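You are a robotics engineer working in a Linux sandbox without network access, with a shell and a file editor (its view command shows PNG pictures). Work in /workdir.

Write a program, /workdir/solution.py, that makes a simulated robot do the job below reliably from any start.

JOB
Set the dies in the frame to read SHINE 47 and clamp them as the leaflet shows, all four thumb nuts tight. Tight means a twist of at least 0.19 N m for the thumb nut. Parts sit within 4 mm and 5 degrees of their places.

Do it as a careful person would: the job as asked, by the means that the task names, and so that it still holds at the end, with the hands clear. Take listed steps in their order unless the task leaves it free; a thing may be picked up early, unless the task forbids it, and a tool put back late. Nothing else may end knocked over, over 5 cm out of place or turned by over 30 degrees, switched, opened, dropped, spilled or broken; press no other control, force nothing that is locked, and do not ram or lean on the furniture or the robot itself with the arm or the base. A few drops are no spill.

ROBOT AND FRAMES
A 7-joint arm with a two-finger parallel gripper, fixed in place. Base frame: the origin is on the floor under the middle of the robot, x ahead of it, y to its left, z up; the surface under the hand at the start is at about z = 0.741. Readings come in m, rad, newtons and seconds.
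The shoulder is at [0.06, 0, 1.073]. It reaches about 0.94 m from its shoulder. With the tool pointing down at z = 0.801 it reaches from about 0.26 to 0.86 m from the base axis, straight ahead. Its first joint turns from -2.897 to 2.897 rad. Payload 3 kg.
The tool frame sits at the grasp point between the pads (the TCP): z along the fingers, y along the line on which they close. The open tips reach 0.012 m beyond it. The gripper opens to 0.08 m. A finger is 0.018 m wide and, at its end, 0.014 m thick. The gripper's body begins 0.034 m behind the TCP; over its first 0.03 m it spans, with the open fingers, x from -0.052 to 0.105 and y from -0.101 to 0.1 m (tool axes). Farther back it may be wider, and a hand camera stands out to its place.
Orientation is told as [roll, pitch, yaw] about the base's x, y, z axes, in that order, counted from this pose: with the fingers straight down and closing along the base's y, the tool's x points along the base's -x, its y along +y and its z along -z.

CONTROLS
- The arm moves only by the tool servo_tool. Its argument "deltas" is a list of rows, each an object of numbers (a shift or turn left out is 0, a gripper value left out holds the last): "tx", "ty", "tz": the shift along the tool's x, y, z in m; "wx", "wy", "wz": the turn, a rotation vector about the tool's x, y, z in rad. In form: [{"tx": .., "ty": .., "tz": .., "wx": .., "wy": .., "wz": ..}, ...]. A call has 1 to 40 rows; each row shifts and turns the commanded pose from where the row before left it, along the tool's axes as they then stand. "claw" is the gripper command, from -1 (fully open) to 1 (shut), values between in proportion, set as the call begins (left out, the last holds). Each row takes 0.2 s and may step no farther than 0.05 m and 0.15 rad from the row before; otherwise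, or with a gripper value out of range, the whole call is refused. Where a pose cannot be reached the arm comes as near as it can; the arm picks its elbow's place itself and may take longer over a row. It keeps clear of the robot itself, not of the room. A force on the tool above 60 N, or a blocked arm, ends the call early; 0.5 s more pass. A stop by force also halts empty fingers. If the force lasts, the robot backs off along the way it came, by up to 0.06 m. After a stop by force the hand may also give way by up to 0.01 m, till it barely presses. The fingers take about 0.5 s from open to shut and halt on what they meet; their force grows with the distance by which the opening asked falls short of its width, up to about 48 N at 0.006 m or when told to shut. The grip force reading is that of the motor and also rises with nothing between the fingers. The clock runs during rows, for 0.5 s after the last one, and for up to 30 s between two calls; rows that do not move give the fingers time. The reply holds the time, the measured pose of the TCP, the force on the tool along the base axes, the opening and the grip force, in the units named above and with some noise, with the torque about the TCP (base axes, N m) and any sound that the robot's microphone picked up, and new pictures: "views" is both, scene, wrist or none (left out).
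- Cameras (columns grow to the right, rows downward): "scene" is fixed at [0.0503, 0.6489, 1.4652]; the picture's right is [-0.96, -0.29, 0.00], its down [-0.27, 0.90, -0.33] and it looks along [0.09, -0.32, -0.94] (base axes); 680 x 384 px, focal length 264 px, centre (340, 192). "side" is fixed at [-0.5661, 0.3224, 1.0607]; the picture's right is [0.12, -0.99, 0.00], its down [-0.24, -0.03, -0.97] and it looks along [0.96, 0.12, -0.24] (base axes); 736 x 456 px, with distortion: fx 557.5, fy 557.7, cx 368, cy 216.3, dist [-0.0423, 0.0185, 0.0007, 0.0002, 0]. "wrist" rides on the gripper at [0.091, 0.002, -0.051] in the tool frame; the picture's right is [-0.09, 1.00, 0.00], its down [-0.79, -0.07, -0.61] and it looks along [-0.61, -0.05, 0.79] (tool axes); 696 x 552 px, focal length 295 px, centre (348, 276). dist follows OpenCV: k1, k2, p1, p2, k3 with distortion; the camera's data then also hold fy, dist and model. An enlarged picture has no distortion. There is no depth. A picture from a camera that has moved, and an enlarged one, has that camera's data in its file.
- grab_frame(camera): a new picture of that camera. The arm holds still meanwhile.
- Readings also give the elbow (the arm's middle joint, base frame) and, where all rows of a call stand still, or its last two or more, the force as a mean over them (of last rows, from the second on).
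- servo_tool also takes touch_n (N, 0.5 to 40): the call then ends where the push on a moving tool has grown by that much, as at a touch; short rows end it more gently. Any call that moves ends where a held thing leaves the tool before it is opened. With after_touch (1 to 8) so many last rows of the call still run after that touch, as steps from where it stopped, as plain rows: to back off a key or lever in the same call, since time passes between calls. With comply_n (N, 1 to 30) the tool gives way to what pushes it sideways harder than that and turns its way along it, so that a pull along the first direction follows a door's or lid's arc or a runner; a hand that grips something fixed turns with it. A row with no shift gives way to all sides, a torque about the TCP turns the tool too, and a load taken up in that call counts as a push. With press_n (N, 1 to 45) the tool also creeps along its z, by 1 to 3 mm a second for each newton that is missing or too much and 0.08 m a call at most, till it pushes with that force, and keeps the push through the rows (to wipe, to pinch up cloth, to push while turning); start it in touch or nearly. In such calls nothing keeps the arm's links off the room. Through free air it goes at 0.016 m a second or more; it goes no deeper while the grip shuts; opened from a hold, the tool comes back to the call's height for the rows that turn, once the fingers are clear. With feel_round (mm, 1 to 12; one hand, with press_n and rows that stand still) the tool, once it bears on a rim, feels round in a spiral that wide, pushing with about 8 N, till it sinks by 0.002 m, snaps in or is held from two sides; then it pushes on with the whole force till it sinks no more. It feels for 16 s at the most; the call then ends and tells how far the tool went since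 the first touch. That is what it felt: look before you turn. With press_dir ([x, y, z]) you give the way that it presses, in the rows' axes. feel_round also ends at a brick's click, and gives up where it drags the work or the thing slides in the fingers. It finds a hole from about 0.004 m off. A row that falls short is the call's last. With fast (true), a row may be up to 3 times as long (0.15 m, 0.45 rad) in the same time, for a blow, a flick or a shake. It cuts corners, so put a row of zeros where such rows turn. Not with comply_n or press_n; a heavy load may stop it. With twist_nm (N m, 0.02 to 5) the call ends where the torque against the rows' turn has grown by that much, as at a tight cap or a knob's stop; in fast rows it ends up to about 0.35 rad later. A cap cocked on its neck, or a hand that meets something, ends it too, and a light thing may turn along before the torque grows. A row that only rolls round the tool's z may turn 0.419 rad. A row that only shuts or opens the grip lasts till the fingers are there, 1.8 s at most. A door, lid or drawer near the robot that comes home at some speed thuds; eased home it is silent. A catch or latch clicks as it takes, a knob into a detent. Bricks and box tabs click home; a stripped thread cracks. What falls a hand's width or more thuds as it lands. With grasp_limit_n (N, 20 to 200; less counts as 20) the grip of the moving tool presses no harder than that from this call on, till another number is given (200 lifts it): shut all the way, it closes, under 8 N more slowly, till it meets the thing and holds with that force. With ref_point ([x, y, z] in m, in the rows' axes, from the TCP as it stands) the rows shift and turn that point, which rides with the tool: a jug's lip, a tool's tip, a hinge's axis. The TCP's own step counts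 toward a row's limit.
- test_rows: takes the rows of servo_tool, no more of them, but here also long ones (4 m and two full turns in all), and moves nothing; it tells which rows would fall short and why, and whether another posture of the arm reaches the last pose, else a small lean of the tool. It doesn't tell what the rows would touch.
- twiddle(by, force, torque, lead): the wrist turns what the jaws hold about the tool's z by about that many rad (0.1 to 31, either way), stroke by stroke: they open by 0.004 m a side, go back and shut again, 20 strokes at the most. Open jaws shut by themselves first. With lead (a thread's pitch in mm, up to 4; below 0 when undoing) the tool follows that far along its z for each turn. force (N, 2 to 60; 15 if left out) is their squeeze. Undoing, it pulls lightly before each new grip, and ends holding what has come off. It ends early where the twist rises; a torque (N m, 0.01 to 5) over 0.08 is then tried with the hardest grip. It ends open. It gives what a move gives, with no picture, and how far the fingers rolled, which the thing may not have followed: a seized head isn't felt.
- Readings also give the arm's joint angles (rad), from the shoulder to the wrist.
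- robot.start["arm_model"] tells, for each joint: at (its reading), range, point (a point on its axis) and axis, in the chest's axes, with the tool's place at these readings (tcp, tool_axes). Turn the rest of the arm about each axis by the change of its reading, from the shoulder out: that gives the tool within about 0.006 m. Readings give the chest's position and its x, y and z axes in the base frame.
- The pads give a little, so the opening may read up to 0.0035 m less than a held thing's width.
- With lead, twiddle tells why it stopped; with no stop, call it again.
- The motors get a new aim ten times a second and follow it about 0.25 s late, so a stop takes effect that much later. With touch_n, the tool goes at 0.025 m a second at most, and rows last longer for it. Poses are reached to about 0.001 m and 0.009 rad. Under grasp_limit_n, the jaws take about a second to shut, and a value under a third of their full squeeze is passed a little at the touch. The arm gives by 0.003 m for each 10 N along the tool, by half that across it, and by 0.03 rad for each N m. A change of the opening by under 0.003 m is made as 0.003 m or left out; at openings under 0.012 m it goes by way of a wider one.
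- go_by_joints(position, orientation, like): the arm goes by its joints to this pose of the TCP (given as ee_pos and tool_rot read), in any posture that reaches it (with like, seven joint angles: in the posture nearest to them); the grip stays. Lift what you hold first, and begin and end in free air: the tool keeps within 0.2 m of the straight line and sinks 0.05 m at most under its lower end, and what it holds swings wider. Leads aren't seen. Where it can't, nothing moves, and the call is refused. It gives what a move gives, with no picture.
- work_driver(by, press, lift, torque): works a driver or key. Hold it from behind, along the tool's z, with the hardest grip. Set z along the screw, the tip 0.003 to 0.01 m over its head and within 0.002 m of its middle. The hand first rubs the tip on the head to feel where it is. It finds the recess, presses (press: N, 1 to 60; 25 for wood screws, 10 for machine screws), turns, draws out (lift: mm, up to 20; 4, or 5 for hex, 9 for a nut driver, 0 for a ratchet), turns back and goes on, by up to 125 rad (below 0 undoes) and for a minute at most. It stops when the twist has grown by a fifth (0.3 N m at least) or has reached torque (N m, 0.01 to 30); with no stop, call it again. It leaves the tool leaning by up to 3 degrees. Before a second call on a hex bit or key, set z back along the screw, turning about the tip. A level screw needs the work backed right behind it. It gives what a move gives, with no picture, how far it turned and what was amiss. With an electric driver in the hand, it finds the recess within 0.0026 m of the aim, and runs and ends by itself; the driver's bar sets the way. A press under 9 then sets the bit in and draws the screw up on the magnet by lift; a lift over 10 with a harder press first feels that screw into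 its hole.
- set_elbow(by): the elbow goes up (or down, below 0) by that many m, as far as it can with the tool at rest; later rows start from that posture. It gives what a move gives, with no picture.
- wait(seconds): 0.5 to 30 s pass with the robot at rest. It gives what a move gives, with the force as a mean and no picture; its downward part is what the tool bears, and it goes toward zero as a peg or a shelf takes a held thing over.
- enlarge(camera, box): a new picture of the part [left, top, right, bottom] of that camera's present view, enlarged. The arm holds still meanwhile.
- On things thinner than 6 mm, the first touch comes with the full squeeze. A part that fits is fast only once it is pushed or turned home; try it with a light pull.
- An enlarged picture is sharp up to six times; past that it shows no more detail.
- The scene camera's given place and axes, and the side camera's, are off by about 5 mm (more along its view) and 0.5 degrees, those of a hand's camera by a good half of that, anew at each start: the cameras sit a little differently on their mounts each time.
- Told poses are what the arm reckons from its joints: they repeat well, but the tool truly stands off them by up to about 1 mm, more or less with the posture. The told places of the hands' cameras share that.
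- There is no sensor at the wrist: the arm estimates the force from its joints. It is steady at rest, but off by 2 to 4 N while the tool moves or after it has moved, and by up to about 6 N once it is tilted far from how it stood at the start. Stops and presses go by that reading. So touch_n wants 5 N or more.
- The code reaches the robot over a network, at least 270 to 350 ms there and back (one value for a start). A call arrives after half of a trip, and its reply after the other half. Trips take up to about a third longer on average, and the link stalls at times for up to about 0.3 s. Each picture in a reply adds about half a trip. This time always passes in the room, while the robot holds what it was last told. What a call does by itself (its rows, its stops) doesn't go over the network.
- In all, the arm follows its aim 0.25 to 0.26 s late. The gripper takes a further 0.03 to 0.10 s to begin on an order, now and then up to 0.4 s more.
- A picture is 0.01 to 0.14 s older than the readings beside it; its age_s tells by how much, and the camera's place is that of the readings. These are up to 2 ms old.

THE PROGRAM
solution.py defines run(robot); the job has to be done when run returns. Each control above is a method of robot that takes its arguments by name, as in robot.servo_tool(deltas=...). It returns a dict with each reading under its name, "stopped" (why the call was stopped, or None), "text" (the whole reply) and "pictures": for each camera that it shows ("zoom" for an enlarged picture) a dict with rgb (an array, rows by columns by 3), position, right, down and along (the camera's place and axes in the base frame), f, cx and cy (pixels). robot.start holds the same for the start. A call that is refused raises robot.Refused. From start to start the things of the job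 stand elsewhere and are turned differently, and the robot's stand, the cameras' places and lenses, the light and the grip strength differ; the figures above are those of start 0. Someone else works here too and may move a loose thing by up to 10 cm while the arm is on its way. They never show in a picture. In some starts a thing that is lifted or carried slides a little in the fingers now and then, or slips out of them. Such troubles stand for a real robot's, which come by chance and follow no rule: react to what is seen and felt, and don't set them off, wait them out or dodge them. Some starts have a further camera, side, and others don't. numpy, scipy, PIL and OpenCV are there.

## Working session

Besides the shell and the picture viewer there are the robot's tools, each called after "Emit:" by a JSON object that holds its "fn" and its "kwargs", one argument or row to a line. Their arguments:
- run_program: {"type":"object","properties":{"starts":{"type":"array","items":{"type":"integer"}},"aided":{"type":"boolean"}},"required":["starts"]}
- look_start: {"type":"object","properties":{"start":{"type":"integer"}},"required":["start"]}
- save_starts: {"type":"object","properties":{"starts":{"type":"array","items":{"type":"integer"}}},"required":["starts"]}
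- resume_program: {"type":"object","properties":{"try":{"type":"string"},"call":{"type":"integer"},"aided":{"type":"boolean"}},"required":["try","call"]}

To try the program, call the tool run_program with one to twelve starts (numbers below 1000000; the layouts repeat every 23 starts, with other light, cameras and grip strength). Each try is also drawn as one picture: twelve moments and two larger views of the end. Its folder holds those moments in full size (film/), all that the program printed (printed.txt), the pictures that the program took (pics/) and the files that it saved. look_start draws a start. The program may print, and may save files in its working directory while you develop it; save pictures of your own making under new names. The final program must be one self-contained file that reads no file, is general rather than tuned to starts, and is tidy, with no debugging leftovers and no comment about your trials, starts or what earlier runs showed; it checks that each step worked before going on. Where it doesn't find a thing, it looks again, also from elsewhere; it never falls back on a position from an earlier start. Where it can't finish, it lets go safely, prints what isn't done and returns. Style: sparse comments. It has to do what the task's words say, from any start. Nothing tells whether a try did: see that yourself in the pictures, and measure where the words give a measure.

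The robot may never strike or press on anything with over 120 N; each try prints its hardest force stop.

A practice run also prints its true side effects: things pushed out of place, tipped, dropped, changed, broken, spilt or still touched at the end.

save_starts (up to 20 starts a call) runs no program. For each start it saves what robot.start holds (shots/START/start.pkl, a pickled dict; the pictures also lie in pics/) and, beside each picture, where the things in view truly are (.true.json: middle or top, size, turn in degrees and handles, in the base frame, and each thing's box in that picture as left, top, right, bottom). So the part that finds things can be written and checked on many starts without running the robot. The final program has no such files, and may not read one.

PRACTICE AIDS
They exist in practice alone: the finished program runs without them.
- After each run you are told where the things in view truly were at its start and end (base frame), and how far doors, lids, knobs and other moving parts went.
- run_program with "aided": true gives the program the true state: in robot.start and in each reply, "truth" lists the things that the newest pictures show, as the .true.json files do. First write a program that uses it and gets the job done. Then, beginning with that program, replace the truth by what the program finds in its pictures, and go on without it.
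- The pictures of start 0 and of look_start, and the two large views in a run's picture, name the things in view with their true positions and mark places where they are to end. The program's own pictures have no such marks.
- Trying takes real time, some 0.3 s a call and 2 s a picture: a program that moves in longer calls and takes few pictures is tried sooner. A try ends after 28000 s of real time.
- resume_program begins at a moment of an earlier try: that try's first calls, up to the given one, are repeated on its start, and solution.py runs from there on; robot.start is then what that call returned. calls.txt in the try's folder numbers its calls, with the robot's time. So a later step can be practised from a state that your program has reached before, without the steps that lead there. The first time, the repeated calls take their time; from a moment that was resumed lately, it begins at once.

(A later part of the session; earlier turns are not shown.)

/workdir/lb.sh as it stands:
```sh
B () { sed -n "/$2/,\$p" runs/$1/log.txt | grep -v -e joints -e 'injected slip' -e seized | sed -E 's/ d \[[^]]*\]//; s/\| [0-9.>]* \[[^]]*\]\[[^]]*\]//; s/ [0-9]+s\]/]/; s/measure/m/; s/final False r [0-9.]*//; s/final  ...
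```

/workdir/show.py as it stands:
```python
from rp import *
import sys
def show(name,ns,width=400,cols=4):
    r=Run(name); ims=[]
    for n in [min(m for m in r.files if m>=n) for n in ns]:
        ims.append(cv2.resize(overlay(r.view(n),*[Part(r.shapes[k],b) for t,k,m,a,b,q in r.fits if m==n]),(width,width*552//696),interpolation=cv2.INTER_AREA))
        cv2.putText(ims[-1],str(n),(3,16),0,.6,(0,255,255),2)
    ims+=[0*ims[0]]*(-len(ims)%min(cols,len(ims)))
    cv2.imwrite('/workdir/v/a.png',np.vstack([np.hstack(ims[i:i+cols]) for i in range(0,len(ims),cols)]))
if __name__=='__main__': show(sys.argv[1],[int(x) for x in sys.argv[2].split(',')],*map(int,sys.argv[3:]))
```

Emit:
{"fn": "run_program", "kwargs": {
  "starts": [92,94,96,97,98,99,100,104,106,107,110,111]
}}

```text
start 92: the program ran to its end; ended at 1439 s after 429 calls; force stops 0; side effects: none; picture: runs/048_start92/film.png
truly, at the start (base frame, m): letter s die middle [0.298, 0.571, 0.752], turned 121.0 degrees; letter h die middle [0.02, 0.517, 0.752], turned -97.0 degrees; letter i die middle [0.102, 0.339, 0.752], turned 6.0 degrees; letter n die middle [0.132, 0.615, 0.752], turned 11.0 degrees; letter e die middle [0.582, 0.492, 0.752], turned -107.0 degrees; die spacer middle [-0.022, 0.32, 0.752], turned -97.0 degrees; figure four die middle [0.642, 0.34, 0.752], turned 158.0 degrees; figure seven die middle [0.743, 0.523, 0.752], turned 120.0 degrees; clamp bar middle [0.391, 0.29, 0.746], turned -4.0 degrees; clamp bar middle [0.376, 0.363, 0.746], turned 5.0 degrees; thumb nut middle [0.183, 0.614, 0.75], turned -94.0 degrees; thumb nut middle [0.555, 0.412, 0.75], turned -176.0 degrees; thumb nut middle [0.143, 0.476, 0.75], turned -132.0 degrees; thumb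 nut middle [0.513, 0.552, 0.75], turned -2.0 degrees; letter f die middle [-0.089, 0.399, 0.752], turned -41.0 degrees; leaflet middle [0.311, 0.769, 0.876], turned -7.0 degrees
truly, at the end (base frame, m): letter s die middle [0.23, 0.475, 0.76], turned 176.0 degrees; letter h die middle [0.265, 0.472, 0.76], turned -4.0 degrees; letter i die middle [0.3, 0.47, 0.76], turned -4.0 degrees; letter n die middle [0.335, 0.468, 0.76], turned -4.0 degrees; letter e die middle [0.371, 0.465, 0.76], turned -4.0 degrees; die spacer middle [0.4, 0.462, 0.76], turned -4.0 degrees; figure four die middle [0.429, 0.46, 0.76], turned -4.0 degrees; figure seven die middle [0.464, 0.458, 0.76], turned -4.0 degrees; clamp bar middle [0.344, 0.422, 0.763], turned -4.0 degrees; clamp bar middle [0.35, 0.511, 0.763], turned -4.0 degrees; thumb nut middle [0.195, 0.433, 0.777], turned 114.0 degrees; thumb nut middle [0.493, 0.412, 0.777], turned -79.0 degrees; thumb nut middle [0.499, 0.5, 0.777], turned -39.0 degrees; thumb nut middle [0.201, 0.522, 0.777], turned -171.0 degrees; leaflet middle [0.311, 0.769, 0.876], turned -7.0 degrees
[104] N: the N slipped out; trying again
[118] N: the N slipped out; trying again
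[132] N: the N slipped out; trying again
[207] 7: the 7 slipped out; trying again

start 94: the program ran to its end; ended at 1416 s after 400 calls; force stops 1, the hardest at 60 N; side effects: none; picture: runs/048_start94/film.png
truly, at the start (base frame, m): letter s die middle [0.264, 0.268, 0.747], turned -40.0 degrees; letter h die middle [0.89, -0.152, 0.747], turned 161.0 degrees; letter i die middle [0.51, 0.506, 0.747], turned 73.0 degrees; letter n die middle [0.428, 0.393, 0.747], turned -104.0 degrees; letter e die middle [0.587, -0.078, 0.747], turned -51.0 degrees; die spacer middle [0.665, 0.246, 0.747], turned -16.0 degrees; figure four die middle [0.836, -0.008, 0.747], turned -59.0 degrees; figure seven die middle [0.751, -0.055, 0.747], turned -53.0 degrees; clamp bar middle [0.455, 0.083, 0.742], turned -49.0 degrees; clamp bar middle [0.489, 0.133, 0.742], turned -46.0 degrees; thumb nut middle [0.522, 0.386, 0.745], turned -48.0 degrees; thumb nut middle [0.853, 0.086, 0.745], turned 11.0 degrees; thumb nut middle [0.52, -0.077, 0.745], turned -169.0 degrees; thumb nut middle [0.74, 0.135, 0.745], turned -90.0 degrees; leaflet middle [0.836, 0.318, 0.866], turned -47.0 degrees
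truly, at the end (base frame, m): letter s die middle [0.511, 0.237, 0.755], turned -48.0 degrees; letter h die middle [0.533, 0.213, 0.755], turned -48.0 degrees; letter i die middle [0.555, 0.19, 0.755], turned 132.0 degrees; letter n die middle [0.576, 0.165, 0.755], turned -48.0 degrees; letter e die middle [0.599, 0.142, 0.755], turned -48.0 degrees; die spacer middle [0.617, 0.122, 0.755], turned -48.0 degrees; figure four die middle [0.635, 0.102, 0.755], turned -48.0 degrees; figure seven die middle [0.657, 0.078, 0.755], turned -48.0 degrees; clamp bar middle [0.554, 0.13, 0.757], turned -48.0 degrees; clamp bar middle [0.613, 0.185, 0.757], turned -48.0 degrees; thumb nut middle [0.521, 0.287, 0.77], turned 60.0 degrees; thumb nut middle [0.461, 0.232, 0.77], turned 178.0 degrees; thumb nut middle [0.647, 0.028, 0.77], turned -30.0 degrees; thumb nut middle [0.707, 0.083, 0.77], turned 9.0 degrees; leaflet middle [0.836, 0.318, 0.866], turned -47.0 degrees

start 96: the program ran to its end; ended at 1484 s after 381 calls; force stops 0; side effects: none; picture: runs/048_start96/film.png
truly, at the start (base frame, m): letter s die middle [0.556, 0.119, 0.753], turned 117.0 degrees; letter h die middle [0.36, 0.625, 0.753], turned -112.0 degrees; letter i die middle [0.238, 0.725, 0.753], turned -92.0 degrees; letter n die middle [0.727, 0.185, 0.753], turned -146.0 degrees; letter e die middle [0.443, 0.073, 0.753], turned -3.0 degrees; die spacer middle [0.274, 0.594, 0.753], turned -106.0 degrees; figure four die middle [0.775, 0.27, 0.753], turned 15.0 degrees; figure seven die middle [0.218, 0.525, 0.753], turned 30.0 degrees; clamp bar middle [0.29, 0.259, 0.747], turned -39.0 degrees; clamp bar middle [0.283, 0.355, 0.747], turned -43.0 degrees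; thumb nut middle [0.553, 0.453, 0.75], turned 44.0 degrees; thumb nut middle [0.569, 0.324, 0.75], turned -3.0 degrees; thumb nut middle [0.183, 0.654, 0.75], turned 50.0 degrees; thumb nut middle [0.52, 0.162, 0.75], turned -56.0 degrees; letter f die middle [0.094, 0.584, 0.753], turned -72.0 degrees; leaflet middle [0.594, 0.646, 0.874], turned -41.0 degrees
truly, at the end (base frame, m): letter s die middle [0.347, 0.45, 0.761], turned 133.0 degrees; letter h die middle [0.372, 0.424, 0.761], turned -47.0 degrees; letter i die middle [0.397, 0.399, 0.761], turned -47.0 degrees; letter n die middle [0.421, 0.372, 0.761], turned -47.0 degrees; letter e die middle [0.445, 0.346, 0.761], turned -47.0 degrees; die spacer middle [0.466, 0.324, 0.761], turned -47.0 degrees; figure four die middle [0.487, 0.303, 0.761], turned -47.0 degrees; figure seven die middle [0.511, 0.277, 0.761], turned -47.0 degrees; clamp bar middle [0.397, 0.333, 0.764], turned -46.0 degrees; clamp bar middle [0.463, 0.395, 0.764], turned -47.0 degrees; thumb nut middle [0.566, 0.284, 0.778], turned -75.0 degrees; thumb nut middle [0.358, 0.505, 0.778], turned -28.0 degrees; thumb nut middle [0.292, 0.443, 0.778], turned -67.0 degrees; thumb nut middle [0.501, 0.222, 0.778], turned -143.0 degrees; leaflet middle [0.594, 0.646, 0.874], turned -41.0 degrees

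start 97: the program ran to its end; ended at 1491 s after 396 calls; force stops 0; side effects: none; picture: runs/048_start97/film.png
truly, at the start (base frame, m): letter s die middle [0.031, 0.781, 0.749], turned -139.0 degrees; letter h die middle [0.524, 0.515, 0.749], turned -2.0 degrees; letter i die middle [0.601, 0.666, 0.749], turned -7.0 degrees; letter n die middle [0.015, 0.574, 0.749], turned 132.0 degrees; letter e die middle [0.048, 0.353, 0.749], turned 141.0 degrees; die spacer middle [-0.035, 0.389, 0.749], turned 5.0 degrees; figure four die middle [0.481, 0.658, 0.749], turned -141.0 degrees; figure seven die middle [0.546, 0.374, 0.749], turned 91.0 degrees; clamp bar middle [0.292, 0.367, 0.743], turned 7.0 degrees; clamp bar middle [0.296, 0.42, 0.743], turned 5.0 degrees; thumb nut middle [0.168, 0.632, 0.747], turned 128.0 degrees; thumb nut middle [0.226, 0.664, 0.747], turned -77.0 degrees; thumb nut middle [0.321, 0.623, 0.747], turned 173.0 degrees; thumb nut middle [0.227, 0.617, 0.747], turned 0.0 degrees
truly, at the end (base frame, m): letter s die middle [0.15, 0.526, 0.757], turned -175.0 degrees; letter h die middle [0.185, 0.529, 0.757], turned 5.0 degrees; letter i die middle [0.22, 0.532, 0.757], turned 5.0 degrees; letter n die middle [0.254, 0.534, 0.757], turned -175.0 degrees; letter e die middle [0.289, 0.537, 0.757], turned 5.0 degrees; die spacer middle [0.318, 0.54, 0.757], turned 5.0 degrees; figure four die middle [0.347, 0.542, 0.757], turned 5.0 degrees; figure seven die middle [0.382, 0.545, 0.757], turned 5.0 degrees; clamp bar middle [0.269, 0.492, 0.76], turned 5.0 degrees; clamp bar middle [0.262, 0.579, 0.76], turned 5.0 degrees; thumb nut middle [0.417, 0.503, 0.774], turned -90.0 degrees; thumb nut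 middle [0.122, 0.479, 0.774], turned 144.0 degrees; thumb nut middle [0.41, 0.591, 0.774], turned -21.0 degrees; thumb nut middle [0.115, 0.567, 0.774], turned 174.0 degrees; leaflet middle [0.35, 0.826, 0.871], turned 7.0 degrees; figure one die middle [0.592, 0.516, 0.749], turned 0.0 degrees

start 98: the program ran to its end; ended at 2704 s after 930 calls; force stops 0; side effects: pd nut1 on the floor; picture: runs/048_start98/film.png
truly, at the start (base frame, m): letter s die middle [0.23, 0.578, 0.751], turned 37.0 degrees; letter h die middle [0.593, 0.316, 0.751], turned -145.0 degrees; letter i die middle [0.586, 0.426, 0.751], turned 89.0 degrees; letter n die middle [0.1, 0.599, 0.751], turned -74.0 degrees; letter e die middle [0.755, 0.492, 0.751], turned 39.0 degrees; die spacer middle [0.061, 0.4, 0.751], turned 11.0 degrees; figure four die middle [-0.008, 0.386, 0.751], turned -5.0 degrees; figure seven die middle [0.581, 0.59, 0.751], turned 2.0 degrees; clamp bar middle [0.298, 0.269, 0.746], turned -9.0 degrees; clamp bar middle [0.345, 0.364, 0.746], turned -9.0 degrees; thumb nut middle [-0.006, 0.5, 0.749], turned -78.0 degrees; thumb nut middle [0.516, 0.511, 0.75], turned 11.0 degrees; thumb nut middle [0.307, 0.56, 0.749], turned -33.0 degrees; thumb nut middle [0.422, 0.547, 0.749], turned -18.0 degrees; leaflet middle [0.32, 0.776, 0.876], turned 2.0 degrees
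truly, at the end (base frame, m): letter s die middle [0.203, 0.47, 0.76], turned 175.0 degrees; letter h die middle [0.238, 0.467, 0.76], turned -5.0 degrees; letter i die middle [0.274, 0.464, 0.76], turned 175.0 degrees; letter n die middle [0.309, 0.46, 0.76], turned -5.0 degrees; letter e die middle [0.345, 0.459, 0.76], turned -5.0 degrees; die spacer middle [0.375, 0.456, 0.76], turned -5.0 degrees; figure four die middle [0.405, 0.454, 0.76], turned -5.0 degrees; figure seven die middle [0.44, 0.451, 0.76], turned -5.0 degrees; clamp bar middle [0.318, 0.415, 0.763], turned -5.0 degrees; clamp bar middle [0.325, 0.505, 0.763], turned -4.0 degrees; thumb nut middle [0.477, 0.493, 0.777], turned 133.0 degrees; thumb nut middle [-0.291, 1.354, 0.014], turned -53.0 degrees; thumb nut middle [0.47, 0.403, 0.777], turned -143.0 degrees; thumb nut middle [0.173, 0.517, 0.777], turned -100.0 degrees; leaflet middle [0.32, 0.776, 0.876], turned 2.0 degrees
[212] bar: the bar is not where it was expected; trying again
[440] nut: the nut is not to be found; trying again
[488] nut: the nut is not to be found; trying again
[536] nut: the nut is not to be found; trying again
[586] nut: the nut is not to be found; trying again
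[634] nut: the nut is not to be found; trying again
[684] nut: the nut is not to be found; trying again
[732] nut: the nut is not to be found; trying again
[782] nut: the nut is not to be found; trying again
[830] nut: the nut is not to be found; trying again
[880] nut: the nut is not to be found; trying again
[928] nut: the nut is not to be found; trying again
[928] Stopped: no success with the nut. Not done: fitting the front left nut, tightening the nuts

start 99: the program ran to its end; ended at 1585 s after 417 calls; force stops 0; side effects: none; picture: runs/048_start99/film.png
truly, at the start (base frame, m): letter s die middle [0.586, 0.496, 0.744], turned 169.0 degrees; letter h die middle [0.018, 0.657, 0.744], turned -48.0 degrees; letter i die middle [-0.057, 0.563, 0.744], turned 140.0 degrees; letter n die middle [0.67, 0.534, 0.744], turned -8.0 degrees; letter e die middle [0.541, 0.258, 0.744], turned 7.0 degrees; die spacer middle [0.575, 0.596, 0.744], turned 159.0 degrees; figure four die middle [0.138, 0.608, 0.744], turned -158.0 degrees; figure seven die middle [0.251, 0.601, 0.744], turned 86.0 degrees; clamp bar middle [0.262, 0.254, 0.739], turned -8.0 degrees; clamp bar middle [0.303, 0.336, 0.739], turned -11.0 degrees; thumb nut middle [0.444, 0.544, 0.742], turned -168.0 degrees; thumb nut middle [0.526, 0.548, 0.742], turned -13.0 degrees; thumb nut middle [0.336, 0.542, 0.742], turned -56.0 degrees; thumb nut middle [0.587, 0.362, 0.742], turned -41.0 degrees
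truly, at the end (base frame, m): letter s die middle [0.201, 0.457, 0.752], turned 174.0 degrees; letter h die middle [0.235, 0.454, 0.752], turned -6.0 degrees; letter i die middle [0.269, 0.45, 0.752], turned 174.0 degrees; letter n die middle [0.302, 0.447, 0.752], turned -6.0 degrees; letter e die middle [0.336, 0.443, 0.752], turned -6.0 degrees; die spacer middle [0.364, 0.44, 0.752], turned 174.0 degrees; figure four die middle [0.392, 0.437, 0.752], turned -6.0 degrees; figure seven die middle [0.426, 0.433, 0.752], turned -6.0 degrees; clamp bar middle [0.309, 0.403, 0.755], turned -6.0 degrees; clamp bar middle [0.318, 0.488, 0.755], turned -6.0 degrees; thumb nut middle [0.462, 0.473, 0.768], turned -99.0 degrees; thumb nut middle [0.453, 0.388, 0.768], turned 53.0 degrees; thumb nut middle [0.175, 0.503, 0.768], turned 48.0 degrees; thumb nut middle [0.166, 0.418, 0.768], turned 86.0 degrees; leaflet middle [0.32, 0.783, 0.869], turned -7.0 degrees; letter f die middle [-0.014, 0.4, 0.744], turned -48.0 degrees
[147] 4: the fingers met something on their way down; trying again

start 100: the program ran to its end; ended at 1550 s after 463 calls; force stops 0; side effects: none; picture: runs/048_start100/film.png
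truly, at the start (base frame, m): letter s die middle [0.221, 0.744, 0.753], turned 18.0 degrees; letter h die middle [-0.012, 0.624, 0.753], turned 21.0 degrees; letter i die middle [-0.036, 0.824, 0.753], turned 9.0 degrees; letter n die middle [0.346, 0.377, 0.753], turned -55.0 degrees; letter e die middle [0.588, 0.441, 0.753], turned 17.0 degrees; die spacer middle [0.121, 0.807, 0.753], turned -38.0 degrees; figure four die middle [0.414, 0.486, 0.753], turned 24.0 degrees; figure seven die middle [0.417, 0.316, 0.753], turned -15.0 degrees; clamp bar middle [0.156, 0.395, 0.748], turned 137.0 degrees; clamp bar middle [0.16, 0.484, 0.748], turned -41.0 degrees; thumb nut middle [0.302, 0.682, 0.751], turned -119.0 degrees; thumb nut middle [0.258, 0.629, 0.751], turned -60.0 degrees; thumb nut middle [0.537, 0.579, 0.751], turned 34.0 degrees; thumb nut middle [0.364, 0.536, 0.751], turned 154.0 degrees; figure one die middle [0.466, 0.235, 0.753], turned -91.0 degrees
truly, at the end (base frame, m): letter s die middle [0.141, 0.632, 0.761], turned 141.0 degrees; letter h die middle [0.165, 0.611, 0.761], turned -39.0 degrees; letter i die middle [0.189, 0.591, 0.761], turned -39.0 degrees; letter n die middle [0.214, 0.571, 0.761], turned -39.0 degrees; letter e die middle [0.238, 0.55, 0.761], turned -39.0 degrees; die spacer middle [0.259, 0.534, 0.761], turned -39.0 degrees; figure four die middle [0.279, 0.517, 0.761], turned -39.0 degrees; figure seven die middle [0.303, 0.497, 0.761], turned -39.0 degrees; clamp bar middle [0.197, 0.534, 0.763], turned 141.0 degrees; clamp bar middle [0.246, 0.595, 0.763], turned -40.0 degrees; thumb nut middle [0.351, 0.509, 0.776], turned 167.0 degrees; thumb nut middle [0.092, 0.619, 0.776], turned -102.0 degrees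; thumb nut middle [0.3, 0.448, 0.776], turned -63.0 degrees; thumb nut middle [0.143, 0.681, 0.776], turned 114.0 degrees; leaflet middle [0.399, 0.829, 0.869], turned -38.0 degrees

start 104: the program ran to its end; ended at 1359 s after 397 calls; force stops 0; side effects: none; picture: runs/048_start104/film.png
truly, at the start (base frame, m): letter s die middle [0.575, 0.414, 0.748], turned 8.0 degrees; letter h die middle [0.057, 0.485, 0.748], turned 98.0 degrees; letter i die middle [0.098, 0.355, 0.748], turned -70.0 degrees; letter n die middle [0.654, 0.415, 0.748], turned 100.0 degrees; letter e die middle [0.69, 0.577, 0.748], turned 67.0 degrees; die spacer middle [0.621, 0.34, 0.748], turned 86.0 degrees; figure four die middle [0.1, 0.635, 0.748], turned 62.0 degrees; figure seven die middle [-0.095, 0.63, 0.748], turned -26.0 degrees; clamp bar middle [0.393, 0.315, 0.742], turned 5.0 degrees; clamp bar middle [0.37, 0.397, 0.742], turned 14.0 degrees; thumb nut middle [0.208, 0.678, 0.746], turned 23.0 degrees; thumb nut middle [0.454, 0.637, 0.746], turned -7.0 degrees; thumb nut middle [0.131, 0.471, 0.746], turned 65.0 degrees; thumb nut middle [0.544, 0.633, 0.746], turned 170.0 degrees
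truly, at the end (base frame, m): letter s die middle [0.238, 0.501, 0.756], turned -176.0 degrees; letter h die middle [0.273, 0.503, 0.756], turned -176.0 degrees; letter i die middle [0.308, 0.505, 0.756], turned 4.0 degrees; letter n die middle [0.343, 0.508, 0.756], turned -176.0 degrees; letter e die middle [0.378, 0.51, 0.756], turned 4.0 degrees; die spacer middle [0.406, 0.512, 0.756], turned -176.0 degrees; figure four die middle [0.436, 0.514, 0.756], turned 4.0 degrees; figure seven die middle [0.471, 0.516, 0.756], turned 4.0 degrees; clamp bar middle [0.358, 0.464, 0.759], turned 4.0 degrees; clamp bar middle [0.351, 0.553, 0.759], turned 4.0 degrees; thumb nut middle [0.203, 0.543, 0.773], turned 37.0 degrees; thumb nut middle [0.501, 0.563, 0.773], turned 2.0 degrees; thumb nut middle [0.507, 0.474, 0.773], turned 47.0 degrees; thumb nut middle [0.209, 0.454, 0.773], turned -146.0 degrees; leaflet middle [0.364, 0.838, 0.875], turned 2.0 degrees; figure one die middle [0.754, 0.482, 0.748], turned -7.0 degrees
[51] S: the S is not where it was expected; trying again

start 106: the program ran to its end; ended at 1383 s after 384 calls; force stops 0; side effects: none; picture: runs/048_start106/film.png
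truly, at the start (base frame, m): letter s die middle [0.594, 0.048, 0.751], turned 34.0 degrees; letter h die middle [0.821, 0.119, 0.751], turned 31.0 degrees; letter i die middle [0.856, 0.329, 0.751], turned 144.0 degrees; letter n die middle [0.347, 0.704, 0.751], turned 164.0 degrees; letter e die middle [0.664, 0.164, 0.751], turned -147.0 degrees; die spacer middle [0.277, 0.422, 0.751], turned 49.0 degrees; figure four die middle [0.407, 0.582, 0.751], turned -62.0 degrees; figure seven die middle [0.437, 0.679, 0.751], turned -110.0 degrees; clamp bar middle [0.456, 0.241, 0.745], turned -47.0 degrees; clamp bar middle [0.503, 0.267, 0.745], turned -50.0 degrees; thumb nut middle [0.689, 0.243, 0.749], turned 147.0 degrees; thumb nut middle [0.727, 0.299, 0.749], turned -114.0 degrees; thumb nut middle [0.754, 0.205, 0.749], turned 59.0 degrees; thumb nut middle [0.619, 0.464, 0.749], turned -12.0 degrees; letter f die middle [0.167, 0.625, 0.751], turned -21.0 degrees
truly, at the end (base frame, m): letter s die middle [0.448, 0.458, 0.759], turned 134.0 degrees; letter h die middle [0.472, 0.433, 0.759], turned 134.0 degrees; letter i die middle [0.496, 0.408, 0.759], turned 134.0 degrees; letter n die middle [0.521, 0.383, 0.759], turned 134.0 degrees; letter e die middle [0.544, 0.358, 0.759], turned -46.0 degrees; die spacer middle [0.564, 0.337, 0.759], turned 134.0 degrees; figure four die middle [0.585, 0.316, 0.759], turned -46.0 degrees; figure seven die middle [0.609, 0.291, 0.759], turned -46.0 degrees; clamp bar middle [0.497, 0.344, 0.762], turned -46.0 degrees; clamp bar middle [0.56, 0.406, 0.762], turned -46.0 degrees; thumb nut middle [0.394, 0.451, 0.776], turned 174.0 degrees; thumb nut middle [0.6, 0.237, 0.776], turned -56.0 degrees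; thumb nut middle [0.457, 0.512, 0.776], turned 148.0 degrees; thumb nut middle [0.664, 0.298, 0.776], turned 16.0 degrees; leaflet middle [0.689, 0.667, 0.866], turned -42.0 degrees; figure one die middle [0.755, 0.06, 0.751], turned -65.0 degrees
[273] nut: the nut slipped out; trying again

start 107: the program ran to its end; ended at 1363 s after 433 calls; force stops 1, the hardest at 60 N; side effects: none; picture: runs/048_start107/film.png
truly, at the start (base frame, m): letter s die middle [0.778, -0.03, 0.745], turned 92.0 degrees; letter h die middle [0.617, 0.296, 0.745], turned 140.0 degrees; letter i die middle [0.408, 0.34, 0.745], turned 131.0 degrees; letter n die middle [0.766, 0.156, 0.745], turned 94.0 degrees; letter e die middle [0.891, 0.004, 0.745], turned -68.0 degrees; die spacer middle [0.678, -0.13, 0.745], turned 100.0 degrees; figure four die middle [0.405, 0.438, 0.745], turned 128.0 degrees; figure seven die middle [0.252, 0.278, 0.745], turned 6.0 degrees; clamp bar middle [0.445, 0.039, 0.74], turned 135.0 degrees; clamp bar middle [0.52, 0.09, 0.74], turned -40.0 degrees; thumb nut middle [0.353, 0.297, 0.743], turned 27.0 degrees; thumb nut middle [0.555, 0.391, 0.743], turned 128.0 degrees; thumb nut middle [0.811, 0.09, 0.743], turned 28.0 degrees; thumb nut middle [0.734, 0.199, 0.743], turned -37.0 degrees; letter f die middle [0.227, 0.354, 0.745], turned -76.0 degrees
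truly, at the end (base frame, m): letter s die middle [0.493, 0.252, 0.752], turned 135.0 degrees; letter h die middle [0.515, 0.229, 0.752], turned -45.0 degrees; letter i die middle [0.537, 0.206, 0.752], turned 135.0 degrees; letter n die middle [0.559, 0.184, 0.752], turned 135.0 degrees; letter e die middle [0.581, 0.162, 0.752], turned -45.0 degrees; die spacer middle [0.6, 0.143, 0.752], turned 135.0 degrees; figure four die middle [0.618, 0.124, 0.752], turned -45.0 degrees; figure seven die middle [0.641, 0.102, 0.752], turned -45.0 degrees; clamp bar middle [0.538, 0.149, 0.755], turned 135.0 degrees; clamp bar middle [0.595, 0.205, 0.755], turned -45.0 degrees; thumb nut middle [0.633, 0.053, 0.767], turned -174.0 degrees; thumb nut middle [0.689, 0.109, 0.767], turned -43.0 degrees; thumb nut middle [0.501, 0.3, 0.767], turned -89.0 degrees; thumb nut middle [0.444, 0.244, 0.767], turned -146.0 degrees; leaflet middle [0.818, 0.373, 0.868], turned -46.0 degrees
[71] H: the H slipped out; trying again
[127] N: the grip missed the N; trying again
[232] spacer: the spacer slipped out; trying again

start 110: the program ran to its end; ended at 1443 s after 409 calls; force stops 0; side effects: none; picture: runs/048_start110/film.png
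truly, at the start (base frame, m): letter s die middle [0.378, 0.717, 0.748], turned -125.0 degrees; letter h die middle [-0.056, 0.741, 0.748], turned -5.0 degrees; letter i die middle [0.36, 0.469, 0.748], turned 65.0 degrees; letter n die middle [0.566, 0.501, 0.748], turned -16.0 degrees; letter e die middle [0.101, 0.71, 0.748], turned -69.0 degrees; die spacer middle [0.037, 0.52, 0.748], turned 2.0 degrees; figure four die middle [0.534, 0.663, 0.748], turned 176.0 degrees; figure seven die middle [0.615, 0.604, 0.748], turned -63.0 degrees; clamp bar middle [0.053, 0.404, 0.743], turned -5.0 degrees; clamp bar middle [0.497, 0.395, 0.743], turned -7.0 degrees; thumb nut middle [0.226, 0.489, 0.746], turned -107.0 degrees; thumb nut middle [0.242, 0.438, 0.746], turned 153.0 degrees; thumb nut middle [0.073, 0.624, 0.746], turned -125.0 degrees; thumb nut middle [0.231, 0.67, 0.746], turned 101.0 degrees
truly, at the end (base frame, m): letter s die middle [0.199, 0.596, 0.757], turned -4.0 degrees; letter h die middle [0.234, 0.594, 0.757], turned -4.0 degrees; letter i die middle [0.269, 0.592, 0.757], turned 176.0 degrees; letter n die middle [0.304, 0.59, 0.757], turned -4.0 degrees; letter e die middle [0.339, 0.586, 0.757], turned -4.0 degrees; die spacer middle [0.368, 0.585, 0.757], turned -4.0 degrees; figure four die middle [0.398, 0.583, 0.757], turned -4.0 degrees; figure seven die middle [0.433, 0.58, 0.757], turned -4.0 degrees; clamp bar middle [0.313, 0.545, 0.759], turned -4.0 degrees; clamp bar middle [0.318, 0.633, 0.759], turned -4.0 degrees; thumb nut middle [0.462, 0.534, 0.773], turned -4.0 degrees; thumb nut middle [0.163, 0.554, 0.773], turned -40.0 degrees; thumb nut middle [0.468, 0.623, 0.773], turned -17.0 degrees; thumb nut middle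 [0.169, 0.643, 0.773], turned -97.0 degrees; leaflet middle [0.278, 0.923, 0.871], turned -9.0 degrees; letter f die middle [-0.036, 0.536, 0.748], turned 26.0 degrees
[72] H: the H is not where it was expected; trying again

start 111: the program ran to its end; ended at 280 s after 142 calls; force stops 0; side effects: none; picture: runs/048_start111/film.png
truly, at the start (base frame, m): letter s die middle [0.618, 0.455, 0.76], turned -34.0 degrees; letter h die middle [0.301, 0.788, 0.76], turned -96.0 degrees; letter i die middle [0.599, 0.558, 0.76], turned -31.0 degrees; letter n die middle [0.201, 0.64, 0.76], turned 124.0 degrees; letter e die middle [0.712, 0.526, 0.76], turned 139.0 degrees; die spacer middle [0.136, 0.605, 0.76], turned -174.0 degrees; figure four die middle [0.203, 0.721, 0.76], turned -41.0 degrees; figure seven die middle [0.582, 0.267, 0.76], turned 152.0 degrees; clamp bar middle [0.373, 0.377, 0.755], turned 132.0 degrees; clamp bar middle [0.384, 0.453, 0.755], turned -40.0 degrees; thumb nut middle [0.448, 0.657, 0.758], turned -143.0 degrees; thumb nut middle [0.409, 0.764, 0.758], turned 174.0 degrees; thumb nut middle [0.698, 0.33, 0.758], turned -11.0 degrees; thumb nut middle [0.567, 0.654, 0.758], turned 96.0 degrees; figure one die middle [0.722, 0.242, 0.76], turned -62.0 degrees
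truly, at the end (base frame, m): letter s die middle [0.345, 0.622, 0.769], turned -41.0 degrees; letter h die middle [0.303, 0.758, 0.76], turned -72.0 degrees; letter i die middle [0.599, 0.558, 0.76], turned -31.0 degrees; letter n die middle [0.201, 0.64, 0.76], turned 124.0 degrees; letter e die middle [0.712, 0.526, 0.76], turned 139.0 degrees; die spacer middle [0.136, 0.605, 0.76], turned -174.0 degrees; figure four die middle [0.203, 0.721, 0.76], turned -41.0 degrees; figure seven die middle [0.582, 0.267, 0.76], turned 152.0 degrees; clamp bar middle [0.373, 0.377, 0.755], turned 132.0 degrees; clamp bar middle [0.384, 0.453, 0.755], turned -40.0 degrees; thumb nut middle [0.448, 0.657, 0.758], turned -143.0 degrees; thumb nut middle [0.42, 0.767, 0.758], turned 121.0 degrees; thumb nut middle [0.698, 0.33, 0.758], turned -11.0 degrees; thumb nut middle [0.567, 0.654, 0.758], turned 96.0 degrees; leaflet middle [0.58, 0.833, 0.883], turned -44.0 degrees
[63] H: the H is not where it was expected; trying again
[92] H: the H is not where it was expected; trying again
[98] H: the H is not where it was expected; trying again
[104] H: the H is not where it was expected; trying again
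[110] H: the H is not where it was expected; trying again
[116] H: the H is not where it was expected; trying again
[122] H: the H is not where it was expected; trying again
[128] H: the H is not where it was expected; trying again
[134] H: the H is not where it was expected; trying again
[140] H: the H is not where it was expected; trying again
[140] Stopped: no success with the H. Not done: setting H, setting I, setting N, setting E, setting 4, setting 7, closing up 47, setting the spacer, checking the row, laying the back bar, laying the front bar, fitting the back left nut, fitting the back right nut, fitting the front right nut, fitting the front left nut, tightening the nuts
```

```bash
cd /workdir; . ./lb.sh; B 048_start111 '^.6[4-9] ' 26 130 | sed -E "s/\{'press_n.*//"; python3 show.py 048_start111 86,89,92 400 3; grep -h -B2 -A1 -e 'servo_tool.*stopped' runs/048_start{94,107}/log.txt | grep -v -e 'changed by as' -e 'left the tool' | grep -e stopped | cut -c1-200; grep -h twiddle runs/048_start{94,107}/log.txt | grep -v -e 'twist at' -e '->  \[' | cut -c1-220
```

```text
[66] scan + H[-224.2 162.9 -0.6]t0q0.92 - H[-256.3 98.4 -0.4]t0q0.91
[69] m H [-223.6 162.9 -0.2] yaw 125.4 tilt 0.0 q 0.94
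[74] servo_tool 
[78] m H [-213.4 132. -0.3] yaw 124.8 tilt 0.0 q 0.83 
[78] grasp H cost 29.8 [ 0. 6. 23.9] yaw 90.0 tilt 29.8
[80] m H [-213.3 131.6 -0.4] yaw 124.8 tilt 0.0 q 0.97 
[87] set down [-239.7 69.4 -0.1] yaw 147.6 tilt 0.1
[89] scan + nut[-151.8 159.9 -0.1]t0q0.91 - nut[-159.1 149.6 0.1]t0q0.90
[90] m H [-239.6 70.6 -0.7] yaw 148.6 tilt 0.0 q 0.61
[90] grasp H cost 0.0 F [ 0. 0. 23.1] yaw -0.0 tilt 0.0
[92] m H [-239.1 71.7 0.1] yaw 148.5 tilt 0.0 q 0.52
[92] m H [-238.1 72.4 0.6] yaw 148.5 tilt 0.0 q 0.56
[92] >> H: the H is not where it was expected; trying again
[96] m H [-239.6 70.5 -0.7] yaw 148.6 tilt 0.0 q 0.62
[96] grasp H cost 2.9 F [-1.6 0. 24.1] yaw -0.0 tilt 7.4
[98] m H [-238.7 71.6 0.6] yaw 148.5 tilt 0.0 q 0.48
[98] m H [-237.7 72.6 0.8] yaw 148.5 tilt 0.0 q 0.53
[98] >> H: the H is not where it was expected; trying again
[102] m H [-239.5 70.5 -0.7] yaw 148.6 tilt 0.0 q 0.61
[102] grasp H cost 6.0 F [ 0. 0. 23.1] yaw -0.0 tilt 0.0
[104] m H [-238.5 72.3 0.1] yaw 148.5 tilt 0.0 q 0.55
[104] m H [-238.3 72.2 0.3] yaw 148.4 tilt 0.0 q 0.55
[104] >> H: the H is not where it was expected; trying again
[108] m H [-239.5 70.6 -0.8] yaw 148.6 tilt 0.0 q 0.62
[108] grasp H cost 8.9 F [-1.6 0. 24.1] yaw -0.0 tilt 7.4
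[110] m H [-238.7 71.5 0.5] yaw 148.6 tilt 0.0 q 0.50

[226 459s] servo_tool {'claw': 1.0} -> stopped in row 1: the force on the tool passed its limit at  [0.4899, 0.1324, 0.7528] [-0.3, -0.4, 1.0] w 0.0182  
[191 345s] servo_tool {'claw': -0.64} -> stopped in row 1: the force on the tool passed its limit at  [0.6161, 0.1272, 0.7652] [-0.5, -0.4, -0.3] w 0.0616  
```

View /workdir/v/a.png

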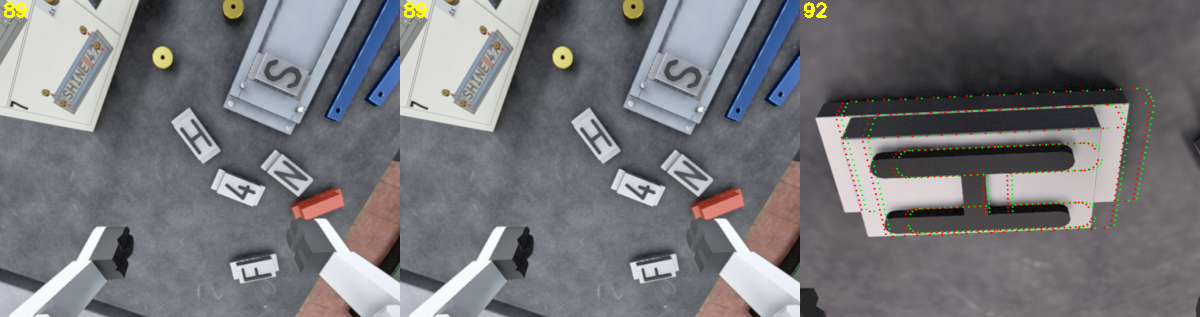

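```bash
cd /workdir && . ./lb.sh; B 048_start94 '^.22[0-2] ' 8 150; B 048_start107 '^.18[4-6] ' 7 170; grep -n -e 'scan.*nut' -e '>>' -e 'grasp nut' -e 'set down' -e thud runs/048_start98/log.txt | sed -n '/checking the row/,$p' | cut -d: -f2- | cut -c1-150 | tr -s ' ' | head -24; head -3 runs/048_start98/log.txt | grep frame | cut -c1-200
```

```text
[220] m bar [-45.5 -86.4 0.5] yaw 91.7 tilt 0.0 q 1.00
[220] grasp bar cost 2.4 F [ 0. 0. 15.3] yaw 90.0 tilt 0.0
[222] m bar [-45.5 -86.6 0.5] yaw 91.8 tilt 0.0 q 0.99
[225] ease True [ 0.4 -0.7 -0.5] [0.1, -0.5, -0.2]
[226] servo_tool {'claw': 1.0} -> stopped in row 1: the force on the tool passed its limit at [0.4899, 0.1324, 0.7528] [-0.3, -0.4, 1.0] w 0.0182 
[228] hold bar moved 0.0 
[230] ease True [0.4 0.2 0.9] [-0.5, -0.6, -2.3]
[231] hold bar moved 0.0 

[187] hold 4 moved 0.0 
[191] servo_tool {'claw': -0.64} -> stopped in row 1: the force on the tool passed its limit at [0.6161, 0.1272, 0.7652] [-0.5, -0.4, -0.3] w 0.0616 
[193] m 4 [70.1 -0.3 7.4] yaw 0.7 tilt 0.0 q 0.89 
[193] >> Done: setting 4
[196] m 7 [-293.4 -152.7 0.2] yaw 50.9 tilt 0.0 q 0.97
[196] grasp 7 cost 0.3 F [ 0. 0. 22.2] yaw 180.0 tilt 0.0
[198] m 7 [-293.3 -152.7 0.4] yaw 51.0 tilt 0.0 q 0.92

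[207 388s] >> Done: checking the row
[212 401s] >> bar: the bar is not where it was expected; trying again
[224 429s] set down [ -16.8 -202.7 -0.2] yaw 91.4 tilt 0.4
[241 462s] >> Done: laying the back bar
[258 495s] >> Done: laying the front bar
[261 504s] grasp nut cost 0.0 final True r 0.655 [ 0. 0. 19.3] yaw 105.0 tilt 0.0
[286 726s] >> Done: fitting the back left nut
[289 732s] grasp nut cost 0.0 final True r 0.504 [ 0. 0. 19.3] yaw 135.0 tilt 0.0
[313 951s] >> Done: fitting the back right nut
[316 956s] grasp nut cost 0.0 final True r 0.612 [ 0. 0. 19.3] yaw 105.0 tilt 0.0
[341 1177s] >> Done: fitting the front right nut
[344 1182s] grasp nut cost 0.1 final True r 0.686 [ 0. 0. 19.3] yaw 135.0 tilt 0.0
[355 1211s] servo_tool {'touch_n': 8} -> [0.1661, 0.4278, 0.7951] [-0.5, -0.3, 0.3] w 0.0357 ['heard: thud, thud']
[391 1276s] scan + - bar[ 30.5 -93.6 0.3]t0q0.95 nut[-156.1 -36.3 37.2]t90q1.00
[440 1412s] >> nut: the nut is not to be found; trying again
[488 1532s] >> nut: the nut is not to be found; trying again
[536 1664s] >> nut: the nut is not to be found; trying again
[586 1790s] >> nut: the nut is not to be found; trying again
[634 1921s] >> nut: the nut is not to be found; trying again
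[684 2045s] >> nut: the nut is not to be found; trying again
[732 2177s] >> nut: the nut is not to be found; trying again
[782 2303s] >> nut: the nut is not to be found; trying again
[830 2436s] >> nut: the nut is not to be found; trying again
[880 2562s] >> nut: the nut is not to be found; trying again
```

```bash
cd /workdir && sed -n '/^.344 /,/^.391 /p' runs/048_start98/log.txt | sed -E "s/\{'by.*\} ->//" | cut -c1-170 | tr -s ' ' | head -16; python3 show.py 048_start98 346,351,360 330 3; grep -h 'hold nut' runs/04[58]*/log.txt | awk '{print $6}' | sort -n | uniq -c | tr -s ' \n' ' '
```

```text
[344 1182s] measure nut [188.5 71.1 7.8] yaw -85.0 tilt 15.8 d [-1.3 4.1 7.8] q 0.96 | 0.96>1.00 [ 4.3 1.6 -9.1][-11.6 -12.3 89.5]
[344 1182s] grasp nut cost 0.1 final True r 0.686 [ 0. 0. 19.3] yaw 135.0 tilt 0.0
[346 1189s] measure nut [198.1 70.5 18.6] yaw 168.5 tilt 95.3 d [-1.6 9.6 10.8] q 0.52 | 0.52>0.47 [-1.5 -1.4 -0.1][2.8 7.4 5.9]
[346 1189s] measure nut [191.5 70.8 -3.4] yaw -85.3 tilt 4.3 d [ 3.6 3. -10.6] q 0.86 | 0.51>0.86 [12.1 -3.3 -1.4][-96.7 -50. 64.2] TAKEN
[349 1200s] seized nut w 26.7/27.3
[351 1205s] hold nut moved 0.0 | 0.92>0.90 [-0. -0. 0.][0.4 0.4 0. ]
[353 1208s] servo_tool {'touch_n': 8} -> stopped in row 4: the force on the tool changed by as much a [0.1662, 0.4278, 0.7947] [-1.6, -0.7, 0.7] w 0.0267 
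[353 1208s] ease True [-0.2 -0.5 -1.5] [-1.6, -0.7, 0.7]
[355 1211s] servo_tool {'touch_n': 8} -> [0.1661, 0.4278, 0.7951] [-0.5, -0.3, 0.3] w 0.0357 ['heard: thud, thud']
[356 1215s] twiddle the jaws are shut, and hold nothing [0.1664, 0.4278, 0.7956] [-0.4, -0.1, -1.0] w 0.0 0.0 
[359 1220s] twiddle the jaws are shut, and hold nothing [0.1664, 0.4278, 0.7956] [-1.2, -0.2, -0.7] w 0.0 0.0 
[361 1223s] ease True [1.1 0.4 0.8] [-0.5, -0.8, 0.4]
[362 1225s] twiddle the jaws are shut, and hold nothing [0.1668, 0.4264, 0.7947] [-0.4, -0.9, 0.4] w 0.0 0.0 
[365 1230s] twiddle the jaws are shut, and hold nothing [0.1662, 0.4281, 0.7957] [-0.8, -0.5, -0.4] w 0.0 0.0 
[368 1235s] twiddle the jaws are shut, and hold nothing [0.1662, 0.4281, 0.7957] [-0.9, -0.5, -0.5] w 0.0 0.0 
[370 1238s] ease True [0.7 0.5 0.6] [-0.3, 0.1, -0.7]
 65 0.0 5 0.1 6 0.2 9 0.3 1 0.4 1 0.5 1 0.6 2 0.7 1 0.9 1 1.0 
```

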